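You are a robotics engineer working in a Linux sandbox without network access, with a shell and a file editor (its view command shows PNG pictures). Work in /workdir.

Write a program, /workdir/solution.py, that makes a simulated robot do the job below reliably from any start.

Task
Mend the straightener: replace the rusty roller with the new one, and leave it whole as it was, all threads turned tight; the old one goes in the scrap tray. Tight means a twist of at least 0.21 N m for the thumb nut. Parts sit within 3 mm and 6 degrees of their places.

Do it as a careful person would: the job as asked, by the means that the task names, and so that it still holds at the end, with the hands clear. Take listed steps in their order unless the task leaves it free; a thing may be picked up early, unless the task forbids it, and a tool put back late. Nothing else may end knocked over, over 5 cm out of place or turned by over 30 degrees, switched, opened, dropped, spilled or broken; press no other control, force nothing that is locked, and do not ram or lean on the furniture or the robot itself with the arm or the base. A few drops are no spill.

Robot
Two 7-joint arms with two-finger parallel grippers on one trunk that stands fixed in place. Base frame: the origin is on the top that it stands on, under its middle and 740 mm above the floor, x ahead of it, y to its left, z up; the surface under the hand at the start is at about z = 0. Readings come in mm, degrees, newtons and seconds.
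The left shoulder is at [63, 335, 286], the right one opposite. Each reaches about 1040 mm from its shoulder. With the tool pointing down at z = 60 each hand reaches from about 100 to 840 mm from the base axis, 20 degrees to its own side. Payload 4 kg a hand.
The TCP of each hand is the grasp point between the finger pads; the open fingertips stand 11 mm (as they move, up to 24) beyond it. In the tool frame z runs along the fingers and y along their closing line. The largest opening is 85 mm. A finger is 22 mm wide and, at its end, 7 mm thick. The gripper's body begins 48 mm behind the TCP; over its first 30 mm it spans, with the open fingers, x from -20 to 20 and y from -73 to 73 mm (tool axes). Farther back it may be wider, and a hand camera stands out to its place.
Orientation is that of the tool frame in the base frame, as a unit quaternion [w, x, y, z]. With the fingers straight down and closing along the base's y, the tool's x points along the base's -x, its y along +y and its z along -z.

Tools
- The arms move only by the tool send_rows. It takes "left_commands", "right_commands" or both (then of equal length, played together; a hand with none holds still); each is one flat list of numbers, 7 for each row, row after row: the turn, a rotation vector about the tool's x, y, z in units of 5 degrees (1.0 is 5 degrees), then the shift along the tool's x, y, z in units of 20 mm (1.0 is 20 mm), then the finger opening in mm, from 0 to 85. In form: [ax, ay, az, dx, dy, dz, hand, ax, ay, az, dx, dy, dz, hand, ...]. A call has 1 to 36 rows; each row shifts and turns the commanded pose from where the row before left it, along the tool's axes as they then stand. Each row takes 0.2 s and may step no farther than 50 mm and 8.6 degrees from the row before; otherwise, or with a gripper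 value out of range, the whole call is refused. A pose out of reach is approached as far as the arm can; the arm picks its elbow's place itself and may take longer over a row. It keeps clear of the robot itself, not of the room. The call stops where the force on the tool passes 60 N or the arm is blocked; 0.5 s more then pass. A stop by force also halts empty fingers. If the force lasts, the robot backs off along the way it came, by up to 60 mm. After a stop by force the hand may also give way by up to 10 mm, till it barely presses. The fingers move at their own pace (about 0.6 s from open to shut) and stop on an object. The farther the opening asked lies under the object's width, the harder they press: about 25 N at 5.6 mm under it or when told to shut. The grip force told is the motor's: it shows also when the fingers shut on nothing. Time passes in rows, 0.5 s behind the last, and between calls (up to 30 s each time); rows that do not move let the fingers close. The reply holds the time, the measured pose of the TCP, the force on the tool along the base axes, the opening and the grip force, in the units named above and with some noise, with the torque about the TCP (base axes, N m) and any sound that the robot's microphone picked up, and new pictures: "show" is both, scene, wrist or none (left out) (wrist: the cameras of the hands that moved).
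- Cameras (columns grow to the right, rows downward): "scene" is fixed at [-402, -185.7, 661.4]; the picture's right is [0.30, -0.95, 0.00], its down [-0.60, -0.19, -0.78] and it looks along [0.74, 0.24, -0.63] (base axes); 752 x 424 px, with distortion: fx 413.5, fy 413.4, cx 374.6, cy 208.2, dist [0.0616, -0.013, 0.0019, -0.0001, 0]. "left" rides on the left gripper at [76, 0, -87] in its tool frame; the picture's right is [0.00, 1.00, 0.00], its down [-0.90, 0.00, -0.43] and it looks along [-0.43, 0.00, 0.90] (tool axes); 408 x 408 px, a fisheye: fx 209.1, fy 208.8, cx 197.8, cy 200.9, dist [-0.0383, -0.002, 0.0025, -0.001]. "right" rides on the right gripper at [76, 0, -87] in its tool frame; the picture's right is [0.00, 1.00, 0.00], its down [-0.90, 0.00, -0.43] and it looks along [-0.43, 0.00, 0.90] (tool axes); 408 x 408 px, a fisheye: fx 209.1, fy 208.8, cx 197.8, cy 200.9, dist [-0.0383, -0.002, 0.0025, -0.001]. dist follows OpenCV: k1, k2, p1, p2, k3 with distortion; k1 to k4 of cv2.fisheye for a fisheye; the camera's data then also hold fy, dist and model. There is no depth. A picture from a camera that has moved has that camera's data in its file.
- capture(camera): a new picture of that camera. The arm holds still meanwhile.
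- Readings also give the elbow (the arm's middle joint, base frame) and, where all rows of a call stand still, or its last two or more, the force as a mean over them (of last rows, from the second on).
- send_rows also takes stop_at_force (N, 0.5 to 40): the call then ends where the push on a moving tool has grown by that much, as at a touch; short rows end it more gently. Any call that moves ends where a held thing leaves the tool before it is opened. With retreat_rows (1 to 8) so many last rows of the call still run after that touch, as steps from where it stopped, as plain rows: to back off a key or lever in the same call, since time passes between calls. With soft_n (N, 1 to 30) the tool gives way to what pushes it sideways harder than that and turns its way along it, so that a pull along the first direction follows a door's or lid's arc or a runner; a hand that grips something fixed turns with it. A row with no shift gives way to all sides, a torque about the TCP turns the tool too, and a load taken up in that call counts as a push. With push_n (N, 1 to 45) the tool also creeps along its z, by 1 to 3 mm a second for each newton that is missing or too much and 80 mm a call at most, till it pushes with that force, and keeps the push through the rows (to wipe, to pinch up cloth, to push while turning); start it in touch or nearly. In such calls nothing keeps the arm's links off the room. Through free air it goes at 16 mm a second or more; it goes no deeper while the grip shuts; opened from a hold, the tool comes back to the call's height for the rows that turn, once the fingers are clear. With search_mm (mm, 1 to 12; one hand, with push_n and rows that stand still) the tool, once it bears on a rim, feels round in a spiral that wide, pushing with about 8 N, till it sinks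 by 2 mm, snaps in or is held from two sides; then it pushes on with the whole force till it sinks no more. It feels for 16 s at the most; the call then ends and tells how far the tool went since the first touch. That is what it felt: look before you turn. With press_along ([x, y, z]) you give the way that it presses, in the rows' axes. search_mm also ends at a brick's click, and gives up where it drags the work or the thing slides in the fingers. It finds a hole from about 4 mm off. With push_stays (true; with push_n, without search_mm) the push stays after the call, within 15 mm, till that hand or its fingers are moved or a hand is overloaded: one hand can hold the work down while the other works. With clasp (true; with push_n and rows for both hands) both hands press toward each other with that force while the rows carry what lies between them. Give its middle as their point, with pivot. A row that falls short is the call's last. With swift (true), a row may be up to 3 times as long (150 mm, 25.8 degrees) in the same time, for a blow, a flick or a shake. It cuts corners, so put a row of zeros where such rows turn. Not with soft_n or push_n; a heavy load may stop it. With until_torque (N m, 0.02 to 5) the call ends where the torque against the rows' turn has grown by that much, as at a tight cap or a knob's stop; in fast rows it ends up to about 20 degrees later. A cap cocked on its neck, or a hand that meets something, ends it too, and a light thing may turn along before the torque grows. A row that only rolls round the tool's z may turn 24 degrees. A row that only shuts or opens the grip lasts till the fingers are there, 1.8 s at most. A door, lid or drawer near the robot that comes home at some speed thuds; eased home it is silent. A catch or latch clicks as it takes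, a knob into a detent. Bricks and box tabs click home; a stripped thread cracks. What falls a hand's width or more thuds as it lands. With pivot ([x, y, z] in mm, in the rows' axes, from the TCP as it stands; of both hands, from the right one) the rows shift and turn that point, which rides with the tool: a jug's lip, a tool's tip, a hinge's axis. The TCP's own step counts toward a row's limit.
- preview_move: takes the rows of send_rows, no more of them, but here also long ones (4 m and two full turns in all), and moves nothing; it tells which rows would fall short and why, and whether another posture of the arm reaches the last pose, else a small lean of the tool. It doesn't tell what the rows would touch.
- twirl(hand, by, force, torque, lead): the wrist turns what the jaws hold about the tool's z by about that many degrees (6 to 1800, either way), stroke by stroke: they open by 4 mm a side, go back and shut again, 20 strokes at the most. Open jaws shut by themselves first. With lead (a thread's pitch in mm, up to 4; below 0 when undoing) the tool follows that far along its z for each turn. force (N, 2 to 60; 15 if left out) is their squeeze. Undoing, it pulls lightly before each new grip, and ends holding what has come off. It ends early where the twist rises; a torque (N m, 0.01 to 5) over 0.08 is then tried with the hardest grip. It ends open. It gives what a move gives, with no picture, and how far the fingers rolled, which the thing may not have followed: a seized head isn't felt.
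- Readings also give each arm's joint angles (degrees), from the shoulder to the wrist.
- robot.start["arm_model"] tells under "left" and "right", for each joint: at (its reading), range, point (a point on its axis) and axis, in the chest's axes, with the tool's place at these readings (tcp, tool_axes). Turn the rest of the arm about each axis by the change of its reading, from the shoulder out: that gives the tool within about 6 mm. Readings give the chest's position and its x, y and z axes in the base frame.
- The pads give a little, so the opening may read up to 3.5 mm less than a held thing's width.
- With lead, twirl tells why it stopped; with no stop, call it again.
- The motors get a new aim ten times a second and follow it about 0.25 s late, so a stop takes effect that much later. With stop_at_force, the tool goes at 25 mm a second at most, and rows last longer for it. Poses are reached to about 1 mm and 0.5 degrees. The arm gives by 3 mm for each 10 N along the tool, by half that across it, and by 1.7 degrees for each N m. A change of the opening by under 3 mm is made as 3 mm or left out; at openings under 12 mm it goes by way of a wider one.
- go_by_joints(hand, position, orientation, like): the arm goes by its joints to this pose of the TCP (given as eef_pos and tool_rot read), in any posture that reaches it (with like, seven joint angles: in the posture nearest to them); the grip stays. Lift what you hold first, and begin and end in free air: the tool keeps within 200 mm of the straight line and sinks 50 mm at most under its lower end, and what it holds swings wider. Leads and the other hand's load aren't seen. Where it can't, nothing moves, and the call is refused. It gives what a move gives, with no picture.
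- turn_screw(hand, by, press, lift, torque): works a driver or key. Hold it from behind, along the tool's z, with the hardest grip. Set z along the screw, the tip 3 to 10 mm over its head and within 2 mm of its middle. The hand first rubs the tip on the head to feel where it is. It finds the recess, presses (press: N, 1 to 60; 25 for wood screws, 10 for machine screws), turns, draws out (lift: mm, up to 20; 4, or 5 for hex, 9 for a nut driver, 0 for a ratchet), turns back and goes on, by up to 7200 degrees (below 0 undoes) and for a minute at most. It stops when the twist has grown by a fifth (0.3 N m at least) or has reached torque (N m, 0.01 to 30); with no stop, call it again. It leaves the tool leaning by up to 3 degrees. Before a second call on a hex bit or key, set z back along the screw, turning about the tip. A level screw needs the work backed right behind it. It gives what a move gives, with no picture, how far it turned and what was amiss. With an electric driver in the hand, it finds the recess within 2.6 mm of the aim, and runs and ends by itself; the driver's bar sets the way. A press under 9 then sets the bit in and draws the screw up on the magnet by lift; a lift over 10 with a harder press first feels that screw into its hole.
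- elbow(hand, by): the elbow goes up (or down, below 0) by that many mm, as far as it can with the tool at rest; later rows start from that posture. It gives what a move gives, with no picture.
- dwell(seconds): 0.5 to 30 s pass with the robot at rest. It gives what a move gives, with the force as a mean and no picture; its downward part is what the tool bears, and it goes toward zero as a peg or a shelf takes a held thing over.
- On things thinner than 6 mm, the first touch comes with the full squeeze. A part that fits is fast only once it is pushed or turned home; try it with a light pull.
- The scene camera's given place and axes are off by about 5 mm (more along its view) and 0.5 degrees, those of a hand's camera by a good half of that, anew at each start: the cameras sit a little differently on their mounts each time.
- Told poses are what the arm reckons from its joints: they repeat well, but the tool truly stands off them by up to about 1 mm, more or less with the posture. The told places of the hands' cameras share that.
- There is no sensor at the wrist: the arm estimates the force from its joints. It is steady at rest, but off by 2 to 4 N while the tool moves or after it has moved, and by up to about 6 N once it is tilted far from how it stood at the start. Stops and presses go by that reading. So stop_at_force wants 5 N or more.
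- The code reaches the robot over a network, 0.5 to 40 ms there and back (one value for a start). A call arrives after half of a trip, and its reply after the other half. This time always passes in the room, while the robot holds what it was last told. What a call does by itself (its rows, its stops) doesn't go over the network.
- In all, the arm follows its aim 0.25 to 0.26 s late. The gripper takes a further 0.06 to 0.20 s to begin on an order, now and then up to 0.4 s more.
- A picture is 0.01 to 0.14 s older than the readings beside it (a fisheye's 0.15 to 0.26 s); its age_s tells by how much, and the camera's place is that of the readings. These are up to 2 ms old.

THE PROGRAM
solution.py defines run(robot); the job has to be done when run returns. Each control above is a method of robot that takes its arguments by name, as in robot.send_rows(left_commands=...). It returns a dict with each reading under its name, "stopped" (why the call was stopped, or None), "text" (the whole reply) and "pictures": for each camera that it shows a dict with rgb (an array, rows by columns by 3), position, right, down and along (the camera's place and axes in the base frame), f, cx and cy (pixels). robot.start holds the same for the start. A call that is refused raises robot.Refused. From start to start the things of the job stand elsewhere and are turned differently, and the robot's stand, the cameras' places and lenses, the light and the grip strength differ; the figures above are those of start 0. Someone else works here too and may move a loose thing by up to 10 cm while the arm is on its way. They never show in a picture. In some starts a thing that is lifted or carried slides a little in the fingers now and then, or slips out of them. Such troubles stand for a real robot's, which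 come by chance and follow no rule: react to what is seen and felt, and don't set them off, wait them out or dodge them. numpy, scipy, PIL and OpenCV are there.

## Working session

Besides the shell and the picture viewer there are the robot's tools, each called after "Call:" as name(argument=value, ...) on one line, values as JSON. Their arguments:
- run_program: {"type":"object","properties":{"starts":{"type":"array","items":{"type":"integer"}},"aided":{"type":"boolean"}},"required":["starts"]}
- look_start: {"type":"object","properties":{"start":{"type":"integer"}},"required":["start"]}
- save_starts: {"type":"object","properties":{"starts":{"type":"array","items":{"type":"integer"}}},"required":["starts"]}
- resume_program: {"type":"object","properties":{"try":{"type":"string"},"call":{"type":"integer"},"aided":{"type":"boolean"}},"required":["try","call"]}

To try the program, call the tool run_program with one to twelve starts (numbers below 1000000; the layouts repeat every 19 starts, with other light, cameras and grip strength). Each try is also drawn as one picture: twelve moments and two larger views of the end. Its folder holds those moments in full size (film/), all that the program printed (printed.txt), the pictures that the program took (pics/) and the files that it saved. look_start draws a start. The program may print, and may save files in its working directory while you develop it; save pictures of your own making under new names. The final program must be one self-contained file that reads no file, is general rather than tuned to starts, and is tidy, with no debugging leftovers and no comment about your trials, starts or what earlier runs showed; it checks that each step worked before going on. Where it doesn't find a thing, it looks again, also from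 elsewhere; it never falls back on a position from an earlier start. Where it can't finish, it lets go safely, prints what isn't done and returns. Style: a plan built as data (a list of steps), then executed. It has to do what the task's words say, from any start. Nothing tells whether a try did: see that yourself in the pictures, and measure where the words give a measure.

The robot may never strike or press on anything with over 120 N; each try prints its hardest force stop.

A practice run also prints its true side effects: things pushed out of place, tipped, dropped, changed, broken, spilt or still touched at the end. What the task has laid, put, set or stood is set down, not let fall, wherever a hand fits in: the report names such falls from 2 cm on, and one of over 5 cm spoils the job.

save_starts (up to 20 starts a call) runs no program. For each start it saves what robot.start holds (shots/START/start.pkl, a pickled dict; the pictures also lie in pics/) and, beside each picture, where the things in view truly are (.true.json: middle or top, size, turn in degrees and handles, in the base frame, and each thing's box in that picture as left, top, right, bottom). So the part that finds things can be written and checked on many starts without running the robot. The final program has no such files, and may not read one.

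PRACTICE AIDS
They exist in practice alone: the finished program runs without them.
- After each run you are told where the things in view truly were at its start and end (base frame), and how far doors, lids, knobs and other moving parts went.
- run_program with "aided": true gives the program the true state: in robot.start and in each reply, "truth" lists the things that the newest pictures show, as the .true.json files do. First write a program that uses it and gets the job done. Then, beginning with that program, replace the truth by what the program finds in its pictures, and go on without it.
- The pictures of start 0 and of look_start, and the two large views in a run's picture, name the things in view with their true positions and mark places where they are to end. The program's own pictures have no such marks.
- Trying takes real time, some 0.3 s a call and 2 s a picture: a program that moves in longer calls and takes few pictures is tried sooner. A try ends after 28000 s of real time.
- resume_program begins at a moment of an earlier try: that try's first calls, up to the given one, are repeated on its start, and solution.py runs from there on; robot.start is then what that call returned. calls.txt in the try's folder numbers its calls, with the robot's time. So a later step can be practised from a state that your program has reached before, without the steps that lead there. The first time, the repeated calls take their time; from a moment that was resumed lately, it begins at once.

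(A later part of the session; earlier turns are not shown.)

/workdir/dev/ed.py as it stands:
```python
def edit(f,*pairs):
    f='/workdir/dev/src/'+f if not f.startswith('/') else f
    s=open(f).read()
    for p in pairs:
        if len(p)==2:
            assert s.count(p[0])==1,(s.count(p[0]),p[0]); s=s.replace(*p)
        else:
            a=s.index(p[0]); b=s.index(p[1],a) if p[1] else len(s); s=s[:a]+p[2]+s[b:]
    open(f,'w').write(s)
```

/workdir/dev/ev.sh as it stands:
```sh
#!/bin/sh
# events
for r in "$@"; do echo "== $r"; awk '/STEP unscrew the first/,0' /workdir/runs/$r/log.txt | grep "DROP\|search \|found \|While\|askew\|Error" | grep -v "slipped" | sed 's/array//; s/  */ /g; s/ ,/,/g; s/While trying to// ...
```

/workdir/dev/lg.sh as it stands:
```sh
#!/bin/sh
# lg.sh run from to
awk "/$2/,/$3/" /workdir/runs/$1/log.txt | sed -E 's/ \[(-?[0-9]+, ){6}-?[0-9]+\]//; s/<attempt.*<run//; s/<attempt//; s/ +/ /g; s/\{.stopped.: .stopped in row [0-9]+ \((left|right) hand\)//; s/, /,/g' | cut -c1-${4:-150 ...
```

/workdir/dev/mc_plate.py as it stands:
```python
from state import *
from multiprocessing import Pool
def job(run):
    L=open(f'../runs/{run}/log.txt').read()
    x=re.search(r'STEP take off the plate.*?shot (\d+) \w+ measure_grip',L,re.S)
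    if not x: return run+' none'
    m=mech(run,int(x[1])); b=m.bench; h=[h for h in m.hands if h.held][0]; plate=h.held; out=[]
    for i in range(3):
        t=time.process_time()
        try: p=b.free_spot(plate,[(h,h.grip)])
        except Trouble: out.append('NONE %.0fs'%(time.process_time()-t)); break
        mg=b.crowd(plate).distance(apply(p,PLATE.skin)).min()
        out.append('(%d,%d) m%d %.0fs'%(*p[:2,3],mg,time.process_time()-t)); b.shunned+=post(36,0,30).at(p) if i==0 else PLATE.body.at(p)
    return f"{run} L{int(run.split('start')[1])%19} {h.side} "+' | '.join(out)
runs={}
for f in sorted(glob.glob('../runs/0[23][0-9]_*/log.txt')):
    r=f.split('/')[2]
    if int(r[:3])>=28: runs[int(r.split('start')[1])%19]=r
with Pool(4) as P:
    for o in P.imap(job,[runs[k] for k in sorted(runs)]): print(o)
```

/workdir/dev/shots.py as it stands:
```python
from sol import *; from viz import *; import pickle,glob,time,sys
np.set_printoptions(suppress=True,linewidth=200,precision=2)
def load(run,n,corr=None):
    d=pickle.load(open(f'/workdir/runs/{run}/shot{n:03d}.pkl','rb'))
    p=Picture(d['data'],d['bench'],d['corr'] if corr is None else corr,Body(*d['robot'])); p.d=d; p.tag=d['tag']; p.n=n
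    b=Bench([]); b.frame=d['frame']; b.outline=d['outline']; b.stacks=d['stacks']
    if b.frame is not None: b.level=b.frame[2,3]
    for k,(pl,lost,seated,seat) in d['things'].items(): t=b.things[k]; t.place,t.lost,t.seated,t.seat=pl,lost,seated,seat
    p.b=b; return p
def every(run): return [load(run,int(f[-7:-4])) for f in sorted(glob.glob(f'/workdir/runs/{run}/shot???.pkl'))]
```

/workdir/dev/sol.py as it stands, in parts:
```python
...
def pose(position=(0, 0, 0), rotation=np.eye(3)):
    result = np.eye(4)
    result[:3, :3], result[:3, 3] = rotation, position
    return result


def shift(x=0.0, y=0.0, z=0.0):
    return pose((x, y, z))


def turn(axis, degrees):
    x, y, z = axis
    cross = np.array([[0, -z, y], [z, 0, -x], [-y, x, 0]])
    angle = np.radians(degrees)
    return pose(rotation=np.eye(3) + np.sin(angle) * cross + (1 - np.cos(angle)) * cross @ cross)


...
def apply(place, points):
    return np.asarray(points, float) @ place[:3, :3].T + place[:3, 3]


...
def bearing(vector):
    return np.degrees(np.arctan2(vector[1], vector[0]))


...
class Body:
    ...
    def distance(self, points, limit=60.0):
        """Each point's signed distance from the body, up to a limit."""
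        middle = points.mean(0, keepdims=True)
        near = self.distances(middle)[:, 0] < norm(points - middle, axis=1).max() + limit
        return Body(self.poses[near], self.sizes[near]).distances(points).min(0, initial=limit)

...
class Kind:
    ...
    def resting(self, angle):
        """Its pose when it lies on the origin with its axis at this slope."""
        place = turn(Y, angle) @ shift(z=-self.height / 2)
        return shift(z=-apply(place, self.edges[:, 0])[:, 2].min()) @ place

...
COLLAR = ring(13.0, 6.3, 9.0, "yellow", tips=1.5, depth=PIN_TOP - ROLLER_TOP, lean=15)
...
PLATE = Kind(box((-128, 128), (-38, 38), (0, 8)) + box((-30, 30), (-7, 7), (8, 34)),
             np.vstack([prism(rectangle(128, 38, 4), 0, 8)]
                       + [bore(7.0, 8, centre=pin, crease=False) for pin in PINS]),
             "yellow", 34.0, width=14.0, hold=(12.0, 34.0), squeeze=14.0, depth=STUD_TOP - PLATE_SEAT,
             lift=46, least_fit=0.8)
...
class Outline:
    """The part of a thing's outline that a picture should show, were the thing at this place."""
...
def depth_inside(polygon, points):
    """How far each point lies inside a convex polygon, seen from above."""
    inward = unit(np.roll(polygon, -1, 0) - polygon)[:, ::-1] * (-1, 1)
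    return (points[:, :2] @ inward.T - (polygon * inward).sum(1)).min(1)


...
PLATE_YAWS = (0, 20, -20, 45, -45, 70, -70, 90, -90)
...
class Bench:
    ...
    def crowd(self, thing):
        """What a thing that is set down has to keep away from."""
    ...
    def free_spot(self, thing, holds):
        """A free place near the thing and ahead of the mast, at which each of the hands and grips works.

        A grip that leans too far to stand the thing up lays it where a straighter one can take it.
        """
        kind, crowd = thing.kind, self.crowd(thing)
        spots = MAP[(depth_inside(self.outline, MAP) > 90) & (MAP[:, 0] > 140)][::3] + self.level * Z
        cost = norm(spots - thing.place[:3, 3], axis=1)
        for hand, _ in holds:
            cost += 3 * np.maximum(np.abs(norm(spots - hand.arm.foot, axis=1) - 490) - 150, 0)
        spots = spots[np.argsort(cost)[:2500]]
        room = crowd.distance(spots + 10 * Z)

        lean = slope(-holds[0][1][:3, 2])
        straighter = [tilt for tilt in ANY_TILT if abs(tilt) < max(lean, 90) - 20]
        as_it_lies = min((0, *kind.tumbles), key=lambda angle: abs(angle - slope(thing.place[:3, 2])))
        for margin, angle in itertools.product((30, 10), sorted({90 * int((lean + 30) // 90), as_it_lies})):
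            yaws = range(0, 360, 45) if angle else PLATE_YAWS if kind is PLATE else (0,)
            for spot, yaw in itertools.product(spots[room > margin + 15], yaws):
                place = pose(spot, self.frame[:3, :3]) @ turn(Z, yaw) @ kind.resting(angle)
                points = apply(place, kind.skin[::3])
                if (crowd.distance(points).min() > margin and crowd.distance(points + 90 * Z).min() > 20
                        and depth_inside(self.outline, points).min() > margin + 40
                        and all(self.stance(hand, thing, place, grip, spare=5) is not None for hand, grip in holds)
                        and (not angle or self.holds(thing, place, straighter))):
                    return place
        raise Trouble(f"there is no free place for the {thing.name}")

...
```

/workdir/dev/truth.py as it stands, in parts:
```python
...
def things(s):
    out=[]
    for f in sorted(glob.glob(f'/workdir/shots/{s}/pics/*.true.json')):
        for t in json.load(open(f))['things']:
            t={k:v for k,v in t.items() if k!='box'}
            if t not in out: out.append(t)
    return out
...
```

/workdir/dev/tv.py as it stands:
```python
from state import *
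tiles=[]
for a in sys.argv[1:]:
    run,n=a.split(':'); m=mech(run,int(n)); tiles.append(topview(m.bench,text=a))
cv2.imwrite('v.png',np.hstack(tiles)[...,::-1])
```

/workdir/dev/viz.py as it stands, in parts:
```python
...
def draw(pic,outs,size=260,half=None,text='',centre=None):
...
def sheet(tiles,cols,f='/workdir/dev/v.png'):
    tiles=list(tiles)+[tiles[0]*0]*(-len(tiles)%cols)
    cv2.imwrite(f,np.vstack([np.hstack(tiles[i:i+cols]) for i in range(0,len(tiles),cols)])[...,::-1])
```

```bash
cd /workdir/dev; python3 - <<'P'
from ed import edit
edit('60_bench.py',
("        for margin, angle in itertools.product((30, 10)","                        and all(self.stance","""        for margin, angle in itertools.product((20, 8), sorted({90 * int((lean + 30) // 90), as_it_lies})):
            yaws = range(0, 360, 45) if angle else PLATE_YAWS if kind is PLATE else (0,)
            ways = [turn(Z, bearing(self.frame[:3, 0]) + yaw) @ kind.resting(angle) for yaw in yaws]
            for spot, way in itertools.product(spots[room > margin + 25], ways):
                place = pose(spot) @ way
                points = apply(place, kind.edges[::2, 0])
                if (crowd.distance(points).min() > margin and crowd.distance(points + 100 * Z).min() > margin / 2
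                        and depth_inside(self.outline, points).min() > 3 * margin
"""))
P
./build.sh sol.py; OMP_NUM_THREADS=1 python3 mc_plate.py; python3 tv.py 031_start72:27 031_start80:27
```

```text
031_start76 L0 left (576,88) m23 0s | (600,184) m20 0s | (672,256) m22 0s
031_start77 L1 left (456,256) m32 0s | (448,352) m21 0s | (648,304) m20 0s
031_start78 L2 left (200,-120) m27 0s | (160,-232) m20 0s | (152,48) m24 0s
031_start79 L3 left (328,-224) m30 0s | (488,64) m28 0s | (544,160) m26 0s
031_start80 L4 right (408,-328) m32 0s | (392,-424) m23 0s | NONE 13s
031_start81 L5 left (448,184) m24 0s | (448,280) m20 0s | (176,8) m20 0s
031_start82 L6 right (328,0) m34 0s | (304,-184) m20 0s | (360,-464) m29 0s
028_start45 L7 right (488,88) m24 0s | (416,200) m32 0s | (144,216) m25 0s
030_start65 L8 right (456,96) m22 0s | (416,184) m21 0s | (272,248) m27 0s
030_start66 L9 right (184,136) m21 0s | (144,224) m20 0s | (296,352) m25 0s
033_start105 L10 left (424,-144) m23 0s | (584,248) m25 0s | (208,96) m24 0s
030_start68 L11 right (336,-128) m20 0s | (400,-296) m25 0s | (368,-392) m21 0s
030_start69 L12 left (272,-272) m30 0s | (376,-288) m22 0s | (400,424) m23 0s
033_start108 L13 left (360,-48) m20 0s | (496,80) m20 0s | (432,272) m21 0s
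030_start71 L14 right (256,192) m23 0s | (168,232) m21 0s | (400,288) m8 6s
031_start72 L15 right (248,272) m21 0s | (288,-192) m20 7s | NONE 13s
031_start73 L16 left (280,-216) m21 0s | (392,-304) m27 0s | NONE 9s
031_start74 L17 right (240,208) m25 0s | (272,320) m23 0s | (704,-120) m25 0s
031_start75 L18 left (184,-144) m23 0s | (176,40) m20 0s | (584,184) m22 0s
```

View /workdir/dev/v.png

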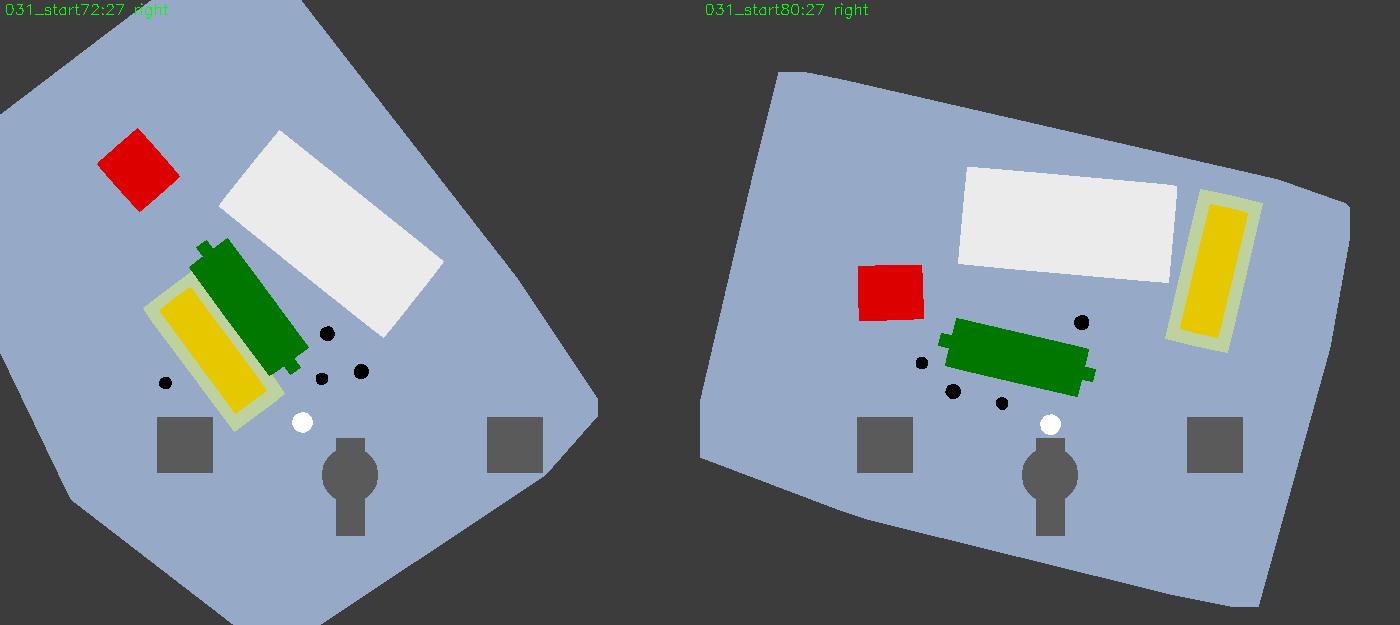

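```bash
cd /workdir/dev; python3 - <<'P'
from ed import edit
edit('60_bench.py',("100 * Z).min() > margin / 2","100 * Z).min() > margin"),("> 3 * margin","> margin + 35"))
P
./build.sh sol.py; OMP_NUM_THREADS=1 python3 mc_plate.py | grep NONE; ./build.sh ../solution.py debug.py
```

```text
031_start80 L4 right (408,-328) m32 0s | (392,-424) m23 0s | NONE 13s
031_start72 L15 right (248,272) m21 0s | (288,-192) m20 7s | NONE 12s
031_start73 L16 left (280,-216) m21 0s | (392,-304) m27 0s | NONE 8s
```

Call:
run_program(starts=[108,83,84,85,86,87,88,89,90,91,92,93], aided=true)

```text
start 108: the program ran to its end; ended at 1239 s after 493 calls; force stops 0; side effects: none; picture: runs/035_start108/film.png
truly, at the start (base frame, mm): roller middle [202.0, -75.0, 28.0], turned -101.0 degrees; bronze collar middle [202.0, -75.0, 48.0], turned -101.0 degrees; roller middle [188.0, -148.0, 28.0], turned -101.0 degrees; bronze collar middle [188.0, -148.0, 48.0], turned -101.0 degrees; roller middle [174.0, -220.0, 28.0], turned -101.0 degrees; roller middle [246.0, -214.0, 8.0], turned 102.0 degrees; roller middle [138.0, -176.0, 28.0], turned -101.0 degrees; bridge plate middle [166.0, -144.0, 70.0], turned -101.0 degrees; black washer middle [166.0, -29.0, 63.0], turned -101.0 degrees; black washer middle [124.0, -250.0, 63.0], turned -101.0 degrees; thumb nut middle [166.0, -29.0, 81.0], turned -137.0 degrees; thumb nut middle [124.0, -250.0, 80.0], turned -101.0 degrees; rusty roller middle [152.0, -103.0, 28.0], turned -101.0 degrees; scrap top [328.0, 166.0, -3.0], turned -67.0 degrees; leaflet middle [434.0, -276.0, 126.0], turned -114.0 degrees; scrap tray middle [328.0, 166.0, 11.0], turned -67.0 degrees
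truly, at the end (base frame, mm): roller middle [202.0, -75.0, 28.0], turned -101.0 degrees; roller middle [188.0, -148.0, 28.0], turned -101.0 degrees; roller middle [174.0, -220.0, 28.0], turned -101.0 degrees; roller middle [152.0, -103.0, 28.0], turned 13.0 degrees; roller middle [138.0, -176.0, 28.0], turned -101.0 degrees; bridge plate middle [166.0, -143.0, 70.0], turned -101.0 degrees; black washer middle [165.0, -29.0, 63.0], turned -103.0 degrees; black washer middle [123.0, -249.0, 63.0], turned -102.0 degrees; thumb nut middle [166.0, -29.0, 80.0], turned 11.0 degrees; thumb nut middle [124.0, -250.0, 80.0], turned -121.0 degrees; rusty roller middle [333.0, 169.0, 12.0], turned -37.0 degrees; scrap top [328.0, 166.0, -3.0], turned -67.0 degrees
The straightener is mended.
cpu 38.5

start 83: the program ran to its end; ended at 1036 s after 375 calls; force stops 0; side effects: none; picture: runs/035_start83/film.png
truly, at the start (base frame, mm): roller middle [488.0, -43.0, 31.0], turned 176.0 degrees; roller middle [414.0, -38.0, 31.0], turned 176.0 degrees; roller middle [340.0, -32.0, 31.0], turned 176.0 degrees; roller middle [282.0, 95.0, 11.0], turned -90.0 degrees; bronze collar middle [454.0, 3.0, 50.0], turned 176.0 degrees; roller middle [380.0, 9.0, 31.0], turned 176.0 degrees; bronze collar middle [380.0, 9.0, 50.0], turned 176.0 degrees; bridge plate middle [415.0, -16.0, 72.0], turned 176.0 degrees; black washer middle [529.0, -2.0, 66.0], turned 176.0 degrees; black washer middle [305.0, 14.0, 66.0], turned 176.0 degrees; thumb nut middle [529.0, -2.0, 84.0], turned -174.0 degrees; thumb nut middle [305.0, 14.0, 85.0], turned 103.0 degrees; rusty roller middle [454.0, 3.0, 31.0], turned 176.0 degrees; scrap top [721.0, -143.0, 0.0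], turned -148.0 degrees; leaflet middle [387.0, -253.0, 128.0], turned 171.0 degrees
truly, at the end (base frame, mm): roller middle [488.0, -43.0, 31.0], turned 176.0 degrees; roller middle [414.0, -38.0, 31.0], turned 176.0 degrees; roller middle [340.0, -32.0, 31.0], turned 176.0 degrees; roller middle [454.0, 4.0, 31.0], turned -160.0 degrees; bronze collar middle [454.0, 4.0, 50.0], turned 176.0 degrees; roller middle [380.0, 9.0, 31.0], turned 176.0 degrees; bronze collar middle [380.0, 9.0, 50.0], turned 176.0 degrees; bridge plate middle [416.0, -15.0, 73.0], turned 176.0 degrees; black washer middle [528.0, -2.0, 66.0], turned 71.0 degrees; black washer middle [305.0, 14.0, 66.0], turned -133.0 degrees; thumb nut middle [529.0, -2.0, 82.0], turned 169.0 degrees; thumb nut middle [305.0, 14.0, 82.0], turned -109.0 degrees; rusty roller middle [722.0, -152.0, 15.0], turned -164.0 degrees; scrap top [721.0, -143.0, 0.0], turned -148.0 degrees; leaflet middle [387.0, -253.0, 128.0], turned 171.0 degrees
The straightener is mended.
cpu 35.2

start 84: the program ran to its end; ended at 1090 s after 395 calls; force stops 0; side effects: none; picture: runs/035_start84/film.png
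truly, at the start (base frame, mm): roller middle [532.0, -38.0, 29.0], turned 177.0 degrees; roller middle [458.0, -34.0, 29.0], turned 177.0 degrees; roller middle [384.0, -31.0, 29.0], turned 177.0 degrees; roller middle [260.0, -54.0, 9.0], turned -88.0 degrees; roller middle [423.0, 11.0, 29.0], turned 177.0 degrees; bridge plate middle [459.0, -12.0, 71.0], turned 177.0 degrees; black washer middle [572.0, 4.0, 64.0], turned 177.0 degrees; black washer middle [348.0, 15.0, 64.0], turned 177.0 degrees; thumb nut middle [572.0, 4.0, 81.0], turned 177.0 degrees; thumb nut middle [348.0, 15.0, 82.0], turned -78.0 degrees; rusty roller middle [497.0, 8.0, 29.0], turned 177.0 degrees; scrap top [742.0, -86.0, -2.0], turned 164.0 degrees; leaflet middle [437.0, -347.0, 127.0], turned 177.0 degrees
truly, at the end (base frame, mm): roller middle [532.0, -38.0, 29.0], turned 177.0 degrees; roller middle [458.0, -34.0, 29.0], turned 177.0 degrees; roller middle [384.0, -31.0, 29.0], turned 177.0 degrees; roller middle [497.0, 8.0, 29.0], turned -150.0 degrees; roller middle [423.0, 11.0, 29.0], turned 177.0 degrees; bridge plate middle [459.0, -13.0, 71.0], turned 177.0 degrees; black washer middle [572.0, 4.0, 64.0], turned 177.0 degrees; black washer middle [348.0, 15.0, 64.0], turned 177.0 degrees; thumb nut middle [572.0, 4.0, 81.0], turned -172.0 degrees; thumb nut middle [348.0, 15.0, 81.0], turned -97.0 degrees; rusty roller middle [742.0, -89.0, 13.0], turned 13.0 degrees; scrap top [742.0, -86.0, -2.0], turned 164.0 degrees; leaflet middle [437.0, -347.0, 127.0], turned 177.0 degrees
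The straightener is mended.
cpu 33.6

start 85: the program ran to its end; ended at 1181 s after 416 calls; force stops 0; side effects: none; picture: runs/035_start85/film.png
truly, at the start (base frame, mm): roller middle [334.0, 111.0, 27.0], turned -131.0 degrees; roller middle [285.0, 55.0, 27.0], turned -131.0 degrees; roller middle [236.0, 0.0, 27.0], turned -131.0 degrees; roller middle [75.0, -69.0, 7.0], turned -12.0 degrees; roller middle [228.0, 56.0, 27.0], turned -131.0 degrees; bridge plate middle [269.0, 69.0, 68.0], turned -131.0 degrees; black washer middle [326.0, 168.0, 62.0], turned -131.0 degrees; black washer middle [178.0, 0.0, 62.0], turned -131.0 degrees; thumb nut middle [326.0, 168.0, 79.0], turned -17.0 degrees; thumb nut middle [178.0, 0.0, 79.0], turned -32.0 degrees; rusty roller middle [277.0, 112.0, 27.0], turned -131.0 degrees; scrap top [523.0, 135.0, -4.0], turned -151.0 degrees; leaflet middle [443.0, -240.0, 124.0], turned -130.0 degrees; scrap tray middle [523.0, 135.0, 9.0], turned -151.0 degrees
truly, at the end (base frame, mm): roller middle [334.0, 111.0, 27.0], turned -131.0 degrees; roller middle [285.0, 55.0, 27.0], turned -131.0 degrees; roller middle [236.0, 0.0, 27.0], turned -131.0 degrees; roller middle [277.0, 112.0, 27.0], turned 66.0 degrees; roller middle [228.0, 56.0, 27.0], turned -131.0 degrees; bridge plate middle [269.0, 70.0, 69.0], turned -131.0 degrees; black washer middle [326.0, 169.0, 62.0], turned -133.0 degrees; black washer middle [178.0, 0.0, 62.0], turned -127.0 degrees; thumb nut middle [326.0, 168.0, 78.0], turned -16.0 degrees; thumb nut middle [178.0, 0.0, 78.0], turned -22.0 degrees; rusty roller middle [520.0, 135.0, 11.0], turned -136.0 degrees; scrap top [524.0, 135.0, -4.0], turned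 -151.0 degrees; leaflet middle [443.0, -240.0, 124.0], turned -130.0 degrees
The straightener is mended.
cpu 39.8

start 86: the program ran to its end; ended at 1037 s after 390 calls; force stops 0; side effects: none; picture: runs/035_start86/film.png
truly, at the start (base frame, mm): roller middle [338.0, -85.0, 31.0], turned -91.0 degrees; roller middle [337.0, -159.0, 31.0], turned -91.0 degrees; roller middle [336.0, -233.0, 31.0], turned -91.0 degrees; roller middle [148.0, -140.0, 11.0], turned -83.0 degrees; roller middle [292.0, -196.0, 31.0], turned -91.0 degrees; bridge plate middle [315.0, -159.0, 73.0], turned -91.0 degrees; black washer middle [294.0, -47.0, 67.0], turned -91.0 degrees; black washer middle [291.0, -271.0, 67.0], turned -91.0 degrees; thumb nut middle [294.0, -47.0, 83.0], turned -91.0 degrees; thumb nut middle [291.0, -271.0, 85.0], turned -168.0 degrees; rusty roller middle [293.0, -122.0, 31.0], turned -91.0 degrees; scrap top [426.0, 212.0, 0.0], turned -120.0 degrees; leaflet middle [611.0, -122.0, 129.0], turned -95.0 degrees; scrap tray middle [426.0, 212.0, 14.0], turned -120.0 degrees
truly, at the end (base frame, mm): roller middle [338.0, -85.0, 31.0], turned -91.0 degrees; roller middle [337.0, -159.0, 31.0], turned -91.0 degrees; roller middle [336.0, -233.0, 31.0], turned -91.0 degrees; roller middle [293.0, -122.0, 31.0], turned -99.0 degrees; roller middle [292.0, -196.0, 31.0], turned -91.0 degrees; bridge plate middle [314.0, -159.0, 73.0], turned -91.0 degrees; black washer middle [294.0, -46.0, 67.0], turned -91.0 degrees; black washer middle [290.0, -271.0, 67.0], turned -149.0 degrees; thumb nut middle [294.0, -47.0, 83.0], turned -71.0 degrees; thumb nut middle [291.0, -271.0, 83.0], turned -39.0 degrees; rusty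 roller middle [430.0, 214.0, 15.0], turned -16.0 degrees; scrap top [426.0, 212.0, 0.0], turned -120.0 degrees
The straightener is mended.
cpu 33.1

start 87: the program ran to its end; ended at 1084 s after 414 calls; force stops 0; side effects: none; picture: runs/035_start87/film.png
truly, at the start (base frame, mm): roller middle [285.0, 170.0, 27.0], turned -105.0 degrees; roller middle [266.0, 98.0, 27.0], turned -105.0 degrees; roller middle [247.0, 27.0, 27.0], turned -105.0 degrees; roller middle [111.0, 18.0, 7.0], turned 75.0 degrees; roller middle [214.0, 73.0, 27.0], turned -105.0 degrees; bridge plate middle [245.0, 104.0, 69.0], turned -105.0 degrees; black washer middle [252.0, 218.0, 63.0], turned -105.0 degrees; black washer middle [195.0, 1.0, 63.0], turned -105.0 degrees; thumb nut middle [252.0, 218.0, 79.0], turned -105.0 degrees; thumb nut middle [195.0, 1.0, 80.0], turned 4.0 degrees; rusty roller middle [233.0, 145.0, 27.0], turned -105.0 degrees; scrap top [353.0, 371.0, -4.0], turned -101.0 degrees; leaflet middle [506.0, 9.0, 125.0], turned -86.0 degrees; scrap tray middle [353.0, 371.0, 10.0], turned -101.0 degrees
truly, at the end (base frame, mm): roller middle [285.0, 170.0, 27.0], turned -105.0 degrees; roller middle [266.0, 98.0, 27.0], turned -105.0 degrees; roller middle [247.0, 27.0, 27.0], turned -105.0 degrees; roller middle [232.0, 145.0, 27.0], turned 139.0 degrees; roller middle [214.0, 73.0, 27.0], turned -105.0 degrees; bridge plate middle [244.0, 104.0, 69.0], turned -105.0 degrees; black washer middle [251.0, 217.0, 63.0], turned -104.0 degrees; black washer middle [194.0, 1.0, 63.0], turned -30.0 degrees; thumb nut middle [252.0, 218.0, 79.0], turned 85.0 degrees; thumb nut middle [195.0, 1.0, 79.0], turned -24.0 degrees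; rusty roller middle [351.0, 371.0, 11.0], turned 94.0 degrees; scrap top [353.0, 371.0, -4.0], turned -101.0 degrees
The straightener is mended.
cpu 35.7

start 88: the program ran to its end; ended at 1689 s after 656 calls; force stops 0; side effects: none; picture: runs/035_start88/film.png
truly, at the start (base frame, mm): roller middle [227.0, 71.0, 30.0], turned -75.0 degrees; roller middle [246.0, 0.0, 30.0], turned -75.0 degrees; roller middle [265.0, -72.0, 30.0], turned -75.0 degrees; roller middle [99.0, -215.0, 10.0], turned -155.0 degrees; roller middle [213.0, -47.0, 30.0], turned -75.0 degrees; bridge plate middle [224.0, -6.0, 71.0], turned -75.0 degrees; black washer middle [175.0, 97.0, 65.0], turned -75.0 degrees; black washer middle [232.0, -120.0, 65.0], turned -75.0 degrees; thumb nut middle [175.0, 97.0, 81.0], turned -75.0 degrees; thumb nut middle [232.0, -120.0, 81.0], turned -75.0 degrees; rusty roller middle [194.0, 24.0, 30.0], turned -75.0 degrees; scrap top [255.0, 354.0, -1.0], turned -60.0 degrees; leaflet middle [481.0, 52.0, 127.0], turned -79.0 degrees; scrap tray middle [255.0, 354.0, 12.0], turned -60.0 degrees
truly, at the end (base frame, mm): roller middle [227.0, 71.0, 30.0], turned -75.0 degrees; roller middle [246.0, 0.0, 30.0], turned -75.0 degrees; roller middle [265.0, -72.0, 30.0], turned -75.0 degrees; roller middle [194.0, 25.0, 30.0], turned -145.0 degrees; roller middle [213.0, -47.0, 30.0], turned -75.0 degrees; bridge plate middle [224.0, -6.0, 71.0], turned -75.0 degrees; black washer middle [174.0, 97.0, 65.0], turned 28.0 degrees; black washer middle [231.0, -120.0, 65.0], turned -74.0 degrees; thumb nut middle [175.0, 97.0, 81.0], turned -62.0 degrees; thumb nut middle [232.0, -120.0, 81.0], turned -57.0 degrees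; rusty roller middle [256.0, 345.0, 14.0], turned -106.0 degrees; scrap top [255.0, 354.0, -1.0], turned -60.0 degrees
While trying to take off its collar: the collar slipped out of the fingers
While trying to take off its collar: the collar is nowhere to be seen
While trying to fit the new roller: the fingers missed the new roller
While trying to put the first washer back: the first washer slipped out of the fingers
The straightener is mended.
cpu 135.6

start 89: the program ran to its end; ended at 1406 s after 559 calls; force stops 0; side effects: none; picture: runs/035_start89/film.png
truly, at the start (base frame, mm): roller middle [202.0, -75.0, 28.0], turned -101.0 degrees; roller middle [188.0, -148.0, 28.0], turned -101.0 degrees; roller middle [174.0, -220.0, 28.0], turned -101.0 degrees; roller middle [246.0, -214.0, 8.0], turned 102.0 degrees; roller middle [138.0, -176.0, 28.0], turned -101.0 degrees; bridge plate middle [166.0, -144.0, 70.0], turned -101.0 degrees; black washer middle [166.0, -29.0, 63.0], turned -101.0 degrees; black washer middle [124.0, -250.0, 63.0], turned -101.0 degrees; thumb nut middle [166.0, -29.0, 81.0], turned -137.0 degrees; thumb nut middle [124.0, -250.0, 80.0], turned -101.0 degrees; rusty roller middle [152.0, -103.0, 28.0], turned -101.0 degrees; scrap top [328.0, 166.0, -3.0], turned -67.0 degrees; leaflet middle [434.0, -276.0, 126.0], turned -114.0 degrees
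truly, at the end (base frame, mm): roller middle [202.0, -75.0, 28.0], turned -101.0 degrees; roller middle [188.0, -148.0, 28.0], turned -101.0 degrees; roller middle [174.0, -220.0, 28.0], turned -101.0 degrees; roller middle [151.0, -103.0, 28.0], turned 33.0 degrees; roller middle [138.0, -176.0, 28.0], turned -101.0 degrees; bridge plate middle [166.0, -144.0, 70.0], turned -101.0 degrees; black washer middle [124.0, -250.0, 63.0], turned -128.0 degrees; thumb nut middle [166.0, -29.0, 80.0], turned 51.0 degrees; thumb nut middle [124.0, -250.0, 80.0], turned -112.0 degrees; rusty roller middle [328.0, 165.0, 12.0], turned -37.0 degrees; scrap top [328.0, 166.0, -3.0], turned -67.0 degrees
While trying to put the collar back: the fingers missed the collar
While trying to put the second washer back: the second washer slipped out of the fingers
While trying to put the second washer back: the fingers missed the second washer
The straightener is mended.
cpu 58.1

start 90: the program ran to its end; ended at 1122 s after 388 calls; force stops 0; side effects: none; picture: runs/035_start90/film.png
truly, at the start (base frame, mm): roller middle [293.0, 54.0, 26.0], turned -142.0 degrees; roller middle [197.0, -63.0, 6.0], turned -114.0 degrees; roller middle [295.0, 111.0, 26.0], turned -142.0 degrees; bridge plate middle [337.0, 117.0, 67.0], turned -142.0 degrees; black washer middle [412.0, 203.0, 61.0], turned -142.0 degrees; black washer middle [236.0, 65.0, 61.0], turned -142.0 degrees; thumb nut middle [412.0, 203.0, 78.0], turned -159.0 degrees; thumb nut middle [236.0, 65.0, 77.0], turned -142.0 degrees; rusty roller middle [353.0, 157.0, 26.0], turned -142.0 degrees; scrap top [580.0, 290.0, -5.0], turned -139.0 degrees; leaflet middle [550.0, -42.0,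 123.0], turned -139.0 degrees; scrap tray middle [580.0, 290.0, 8.0], turned -139.0 degrees
truly, at the end (base frame, mm): roller middle [409.0, 145.0, 26.0], turned -142.0 degrees; roller middle [351.0, 100.0, 26.0], turned -142.0 degrees; roller middle [293.0, 54.0, 26.0], turned -142.0 degrees; roller middle [353.0, 157.0, 26.0], turned -140.0 degrees; roller middle [295.0, 111.0, 26.0], turned -142.0 degrees; bronze collar middle [295.0, 111.0, 45.0], turned -142.0 degrees; bridge plate middle [338.0, 117.0, 67.0], turned -142.0 degrees; black washer middle [412.0, 204.0, 61.0], turned -138.0 degrees; black washer middle [235.0, 65.0, 61.0], turned -136.0 degrees; thumb nut middle [412.0, 203.0, 77.0], turned -120.0 degrees; thumb nut middle [236.0, 65.0, 77.0], turned -127.0 degrees; rusty roller middle [578.0, 280.0, 10.0], turned -93.0 degrees; scrap top [580.0, 290.0, -5.0], turned -139.0 degrees
The straightener is mended.
cpu 60.0

start 91: the program ran to its end; ended at 1146 s after 424 calls; force stops 0; side effects: none; picture: runs/035_start91/film.png
truly, at the start (base frame, mm): roller middle [408.0, 228.0, 29.0], turned -143.0 degrees; roller middle [348.0, 184.0, 29.0], turned -143.0 degrees; roller middle [289.0, 140.0, 29.0], turned -143.0 degrees; roller middle [103.0, 92.0, 9.0], turned 153.0 degrees; roller middle [292.0, 197.0, 29.0], turned -143.0 degrees; bridge plate middle [335.0, 201.0, 71.0], turned -143.0 degrees; black washer middle [412.0, 286.0, 64.0], turned -143.0 degrees; black washer middle [232.0, 152.0, 64.0], turned -143.0 degrees; thumb nut middle [412.0, 286.0, 80.0], turned -143.0 degrees; thumb nut middle [232.0, 152.0, 82.0], turned 53.0 degrees; rusty roller middle [352.0, 241.0, 29.0], turned -143.0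 degrees; scrap top [612.0, 426.0, -2.0], turned -139.0 degrees; leaflet middle [476.0, 38.0, 127.0], turned -127.0 degrees; scrap tray middle [612.0, 426.0, 11.0], turned -139.0 degrees
truly, at the end (base frame, mm): roller middle [408.0, 228.0, 29.0], turned -143.0 degrees; bronze collar middle [408.0, 228.0, 48.0], turned -143.0 degrees; roller middle [348.0, 184.0, 29.0], turned -143.0 degrees; bronze collar middle [348.0, 184.0, 48.0], turned -143.0 degrees; roller middle [289.0, 140.0, 29.0], turned -143.0 degrees; bronze collar middle [289.0, 140.0, 48.0], turned -143.0 degrees; roller middle [352.0, 241.0, 29.0], turned 114.0 degrees; roller middle [292.0, 197.0, 29.0], turned -143.0 degrees; bridge plate middle [335.0, 202.0, 71.0], turned -143.0 degrees; black washer middle [412.0, 286.0, 64.0], turned -122.0 degrees; black washer middle [232.0, 153.0, 64.0], turned -143.0 degrees; thumb nut middle [412.0, 286.0, 80.0], turned -132.0 degrees; thumb nut middle [232.0, 152.0, 80.0], turned 46.0 degrees; rusty roller middle [608.0, 424.0, 13.0], turned -168.0 degrees; scrap top [612.0, 426.0, -2.0], turned -139.0 degrees
While trying to take off its collar: the collar slipped out of the fingers
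While trying to put the first washer back: the fingers missed the first washer
The straightener is mended.
cpu 40.2

start 92: the program ran to its end; ended at 1150 s after 450 calls; force stops 0; side effects: none; picture: runs/035_start92/film.png
truly, at the start (base frame, mm): roller middle [181.0, 24.0, 32.0], turned -39.0 degrees; roller middle [239.0, -22.0, 32.0], turned -39.0 degrees; roller middle [296.0, -68.0, 32.0], turned -39.0 degrees; roller middle [104.0, -119.0, 12.0], turned 179.0 degrees; roller middle [240.0, -79.0, 32.0], turned -39.0 degrees; bridge plate middle [225.0, -39.0, 74.0], turned -39.0 degrees; black washer middle [124.0, 14.0, 67.0], turned -39.0 degrees; black washer middle [299.0, -126.0, 67.0], turned -39.0 degrees; thumb nut middle [124.0, 14.0, 84.0], turned -37.0 degrees; thumb nut middle [299.0, -126.0, 83.0], turned -39.0 degrees; rusty roller middle [182.0, -33.0, 32.0], turned -39.0 degrees; scrap top [24.0, 189.0, 1.0], turned -40.0 degrees; leaflet middle [424.0, 106.0, 129.0], turned -57.0 degrees
truly, at the end (base frame, mm): roller middle [181.0, 24.0, 32.0], turned -39.0 degrees; roller middle [239.0, -22.0, 32.0], turned -39.0 degrees; roller middle [296.0, -68.0, 32.0], turned -39.0 degrees; roller middle [182.0, -33.0, 32.0], turned -139.0 degrees; roller middle [240.0, -79.0, 32.0], turned -39.0 degrees; bridge plate middle [225.0, -40.0, 73.0], turned -39.0 degrees; black washer middle [123.0, 14.0, 67.0], turned 23.0 degrees; black washer middle [299.0, -126.0, 67.0], turned -41.0 degrees; thumb nut middle [124.0, 14.0, 83.0], turned -53.0 degrees; thumb nut middle [299.0, -126.0, 83.0], turned -16.0 degrees; rusty roller middle [25.0, 187.0, 16.0], turned 35.0 degrees; scrap top [24.0, 189.0, 1.0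], turned -40.0 degrees; leaflet middle [424.0, 106.0, 129.0], turned -57.0 degrees
The straightener is mended.
cpu 34.2

start 93: the program ran to its end; ended at 1104 s after 407 calls; force stops 0; side effects: none; picture: runs/035_start93/film.png
truly, at the start (base frame, mm): roller middle [397.0, 68.0, 34.0], turned -168.0 degrees; roller middle [325.0, 53.0, 34.0], turned -168.0 degrees; roller middle [387.0, 204.0, 14.0], turned 104.0 degrees; roller middle [352.0, 104.0, 34.0], turned -168.0 degrees; bridge plate middle [393.0, 89.0, 76.0], turned -168.0 degrees; thumb nut middle [498.0, 134.0, 85.0], turned -168.0 degrees; thumb nut middle [279.0, 88.0, 87.0], turned -127.0 degrees; rusty roller middle [425.0, 118.0, 34.0], turned -168.0 degrees; scrap top [673.0, 170.0, 3.0], turned -136.0 degrees; leaflet middle [402.0, -151.0, 131.0], turned 175.0 degrees
truly, at the end (base frame, mm): roller middle [470.0, 83.0, 34.0], turned -168.0 degrees; bronze collar middle [470.0, 83.0, 53.0], turned -168.0 degrees; roller middle [397.0, 68.0, 34.0], turned -168.0 degrees; bronze collar middle [397.0, 68.0, 53.0], turned -168.0 degrees; roller middle [325.0, 53.0, 34.0], turned -168.0 degrees; bronze collar middle [325.0, 53.0, 53.0], turned -168.0 degrees; bronze collar middle [425.0, 118.0, 53.0], turned -173.0 degrees; roller middle [352.0, 104.0, 34.0], turned -168.0 degrees; bronze collar middle [352.0, 104.0, 53.0], turned -168.0 degrees; bridge plate middle [393.0, 90.0, 76.0], turned -168.0 degrees; black washer middle [499.0, 134.0, 69.0], turned -170.0 degrees; black washer middle [278.0, 88.0, 69.0], turned -168.0 degrees; thumb nut middle [498.0, 134.0, 85.0], turned -150.0 degrees; thumb nut middle [279.0, 88.0, 85.0], turned -168.0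 degrees; rusty roller middle [671.0, 166.0, 18.0], turned 165.0 degrees; scrap top [673.0, 170.0, 3.0], turned -136.0 degrees
The straightener is mended.
cpu 34.1
```

```bash
cd /workdir/dev; for r in 88 89 91; do echo "== $r"; grep -B6 -A8 "fingers missed" ../runs/035_start$r/log.txt | grep -v "move<\|go<reach" | sed -E 's/ \[(-?[0-9]+, ){6}-?[0-9]+\]//; s/<attempt.*//; s/ +/ /g; s/\{.stopped.: .stopped in row [0-9]+ \((left|right) hand\)//; s/, /,/g' | cut -c1-125; done; N=24 ./ev.sh 035_start88
```

```text
== 88
 shot 91 left approach<take<fetch<fit
 near steel moved [4.32 2.79 0. ] sure 0.83
 sight new roller True [ 99.37 -215.17 -4.8 ] err [ 0.37 -0.17 0.2 ] tilt 0/0
 #397 1027.3 l se feel<grasp [99.3,-215.6,26.6] [2.2,-0.2,-0.1] 0.32 54.2 
 #398 1028.4 l se set_opening<grasp [99.3,-215.6,26.5] [2.2,-0.3,-0.1] 0.31 32.5 
While trying to fit the new roller: the fingers missed the new roller
 shot 92 left views<find<recover
 shot 93 scene views<find<recover
 search new roller True [92,93] (array([ 160.46,-209.24,0. ]),0) sure 0.90 cpu 16.8
 shot 94 left look_round<examine<find<recover
== 89
 shot 37 left approach<take<fetch<fit
 near yellow moved [ 0.06 -0. 0. ] sure 0.88
 sight collar True [495.79 -7.57 -6.4 ] err [-0.21 0.43 0.1 ] tilt 0/0
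 #269 677.2 l se feel<grasp [495.2,-7.5,18.6] [0.5,1.3,-1.7] 0.01 40.0 
 #270 678.1 l se set_opening<grasp [495.7,-7.9,18.8] [0.3,0.9,-1.4] -0.09 18.0 
While trying to put the collar back: the fingers missed the collar
 shot 38 left recover
 search collar True [38] (array([540.59,-37.65,0. ]),0) sure 0.82 cpu 0.9
--
 shot 63 left approach<take<fetch<fit
 near black moved [ 0.01 -0.46 0. ] sure 0.94
 sight second washer True [ 199.64 -317.69 -6.4 ] err [0.64 0.31 0.1 ] tilt 0/0
 #396 903.6 l se feel<grasp [202.5,-317.9,18.5] [-1.1,1.8,-1.4] -0.06 38.0 
 #397 905.0 l se set_opening<grasp [203.0,-319.3,23.3] [-0.3,1.5,3.1] -0.15 15.6 
While trying to put the second washer back: the fingers missed the second washer
 shot 64 left recover
 search second washer True [64] (array([ 199.88,-309.94,0. ]),0) sure 0.87 cpu 0.6
 shot 65 left look_round<examine<find<recover
 search second washer True [65] (array([ 199.74,-309.45,0. ]),0) sure 0.96 cpu 0.1
 found second washer [ 199.74 -309.45 -6.4 ] err [0.74 0.55 0.1 ] tilt 0/0
== 91
 shot 47 right approach<take<fetch<fit
 near black moved [0.12 0.14 0. ] sure 0.95
 sight first washer True [216.47 40.25 -5.9 ] err [0.47 0.25 0.6 ] tilt 0/0
 #276 682.7 r se feel<grasp [216.2,40.4,18.2] [0.4,0.0,-0.1] 0.14 36.5 
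 #277 683.6 r se set_opening<grasp [216.1,40.4,19.3] [0.5,0.0,0.1] 0.1 15.7 
While trying to put the first washer back: the fingers missed the first washer
 shot 48 right recover
 search first washer True [48] (array([218.36,-12.03,0. ]),0) sure 0.91 cpu 0.5
 shot 49 right look_round<examine<find<recover
 shot 50 right look_round<examine<find<recover
== 035_start88
 search collar True [29] (([ 287.38, -189.59, 8. ]), 0) sure 0.48 cpu 1.0
 search collar True [30, 31] (([ 331.59, -217.54, 8. ]), 0) sure 0.35 cpu 0.7
 askew [ 332.05 -220.44 7.86] 24 0.29
 search collar True [32, 33] (([184.07, 171.31, 0. ]), 0) sure 0.71 cpu 3.8
 search collar True [34, 35] (([182.93, 163.08, 0. ]), 0) sure 0.49 cpu 0.4
 askew [187.72 161. -8.89] 21 0.61
 search collar True [36, 37] (([186.85, 158.79, 0. ]), 0) sure 0.74 cpu 3.1
 search collar True [38, 39] (([195.46, 167.34, 0. ]), 0) sure 0.44 cpu 0.3
 askew [192.86 169.08 -8.22] 14 0.58
 search collar True [40, 41] (([186.13, 170.3, 0. ]), 0) sure 0.77 cpu 2.4
 search collar True [42, 43] (([183.14, 163.02, 0. ]), 0) sure 0.49 cpu 0.3
 askew [188.04 160.84 -8.88] 23 0.62
 search collar True [44, 45] (([184., 171.3, 0. ]), 0) sure 0.72 cpu 3.0
 search collar True [46, 47] (([182.97, 163.03, 0. ]), 0) sure 0.47 cpu 0.3
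 askew [187.71 160.77 -8.78] 22 0.59
 search collar True [48, 49] (([184., 171.29, 0. ]), 0) sure 0.75 cpu 3.3
 search collar True [50, 51] (([194.39, 168.71, 0. ]), 0) sure 0.45 cpu 0.4
 askew [189.13 167.53 -10.31] 22 0.59
 search collar True [52, 53] (([ 338.17, -157.53, 8. ]), 0) sure 0.33 cpu 2.5
 search collar True [54, 55] (([183.97, 171.3, 0. ]), 0) sure 0.73 cpu 2.8
 search collar True [56, 57] (([182.98, 163.22, 0. ]), 0) sure 0.49 cpu 0.4
 askew [187.73 161.01 -8.67] 22 0.58
 search collar True [58, 59] (([183.99, 171.32, 0. ]), 0) sure 0.73 cpu 2.4
 search collar True [60, 61] (([182.93, 163.02, 0. ]), 0) sure 0.48 cpu 0.4
```

```bash
cd /workdir/dev; N=70 ./ev.sh 035_start88 | sed -n 25,48p; ./lg.sh 035_start88 "STEP take off its collar" "shot 29" 140 | tail -8; python3 - <<'P'
from shots import *
tiles=[]
for n in (32,34,35,38,39):
    p=load('035_start88',n); b=p.b
    print(n,[ (t['centre'],t.get('tilt')) for t in p.d['truth'] if 'collar' in t['name'] and t['centre'][2]<30])
    pl=shift(184,167,b.level)
    tiles.append(draw(p,[Outline(p,COLLAR,pl)],380,half=40,text=str(n)))
print({k:t.place[:3,3] for k,t in b.things.items() if not t.lost})
sheet(tiles,5)
P
```

```text
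 search collar True [60, 61] (([182.93, 163.02, 0. ]), 0) sure 0.48 cpu 0.4
 askew [187.49 160.85 -7.41] 25 0.60
 take off its collar: the collar is nowhere to be seen
 search collar True [62] (([186.55, 170.78, 0. ]), 0) sure 0.78 cpu 0.7
 search collar True [63, 64] (([183.27, 162.81, 0. ]), 0) sure 0.46 cpu 0.3
 askew [187.08 160.82 -7.23] 20 0.57
 search collar True [65, 66] (([184.03, 171.29, 0. ]), 0) sure 0.72 cpu 3.0
 search collar True [67, 68] (([183.12, 163.04, 0. ]), 0) sure 0.47 cpu 0.4
 askew [188.51 160.44 -10.94] 21 0.61
 search collar True [69, 70] (([186.97, 158.89, 0. ]), 0) sure 0.72 cpu 3.0
 search collar True [71, 72] (([183.24, 162.87, 0. ]), 0) sure 0.46 cpu 0.3
 askew [187.66 161.21 -8.41] 22 0.61
 search collar True [73, 74] (([186.17, 170.24, 0. ]), 0) sure 0.75 cpu 2.5
 search collar True [75, 76] (([194.6, 169.02, 0. ]), 0) sure 0.45 cpu 0.3
 askew [188.29 168.48 -9.06] 30 0.59
 search collar True [77, 78] (([184.05, 171.33, 0. ]), 0) sure 0.73 cpu 3.4
 search collar True [79, 80] (([183.07, 162.95, 0. ]), 0) sure 0.47 cpu 0.4
 askew [187.53 160.76 -8.42] 21 0.57
 search collar True [81, 82] (([184., 171.3, 0. ]), 0) sure 0.77 cpu 3.4
 search collar True [83, 84] (([183.11, 162.94, 0. ]), 0) sure 0.51 cpu 0.3
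 askew [187.82 160.66 -8.72] 22 0.59
 found collar [183.11 162.94 -4.8 ] err [-6.89 -1.06 0.7 ] tilt 0/0
 search rusty roller True [85] (([188.11, 28.11, 20. ]), 0) sure 0.70 cpu 11.7
 search rusty roller True [86, 87] (([187.03, 23.9, 20. ]), 0) sure 0.70 cpu 4.8
 #178 511.2 l se feel<grasp [193.3,24.9,70.1] [-0.5,-0.8,0.7] 0.36 40.2 
 #179 512.5 l se set_opening<grasp [193.3,24.8,70.3] [-0.5,-0.8,1.1] 0.36 25.9 
 #180 514.8 l se lift<take [193.7,24.4,112.3] [0.1,-0.2,-0.2] 0.11 25.9 
 #181 517.8 l se move<go [192.5,24.7,335.8] [1.0,-1.7,-2.0] 0.13 25.9 
 #182 521.6 l go go<reach [363.2,170.0,335.5] [-0.8,-1.7,-0.4] 0.18 18.5 {'stopped': 'stopped (left hand): the held thing left the tool; the
While trying to take off its collar: the collar slipped out of the fingers
 #183 525.1 l go go<reach [362.7,169.6,185.4] [0.3,-0.5,-0.9] 0.29 18.5 
 shot 29 left recover
32 [([190.0, 164.0, -1.0], 0)]
34 [([190.0, 164.0, -1.0], 0)]
35 [([190.0, 164.0, -1.0], 0)]
38 [([190.0, 164.0, -1.0], 0)]
39 [([190.0, 164.0, -1.0], 0)]
{'first nut': array([297.68,  88.11,  -4.8 ]), 'second nut': array([ 160.61, -137.11,   -4.8 ]), 'first washer': array([319.85,   8.01,  -4.8 ]), 'second washer': array([ 433.44, -256.06,   -4.8 ]), 'plate': array([ 264.09, -240.61,   -4.8 ]), 'rusty roller': array([193.23,  24.69,  15.2 ]), 'new roller': array([  95.05, -217.96,   -4.8 ]), 'tray': array([253.87, 350.36,  -4.8 ]), 'leaflet': array([479.32,  48.18,  -4.8 ])}
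```

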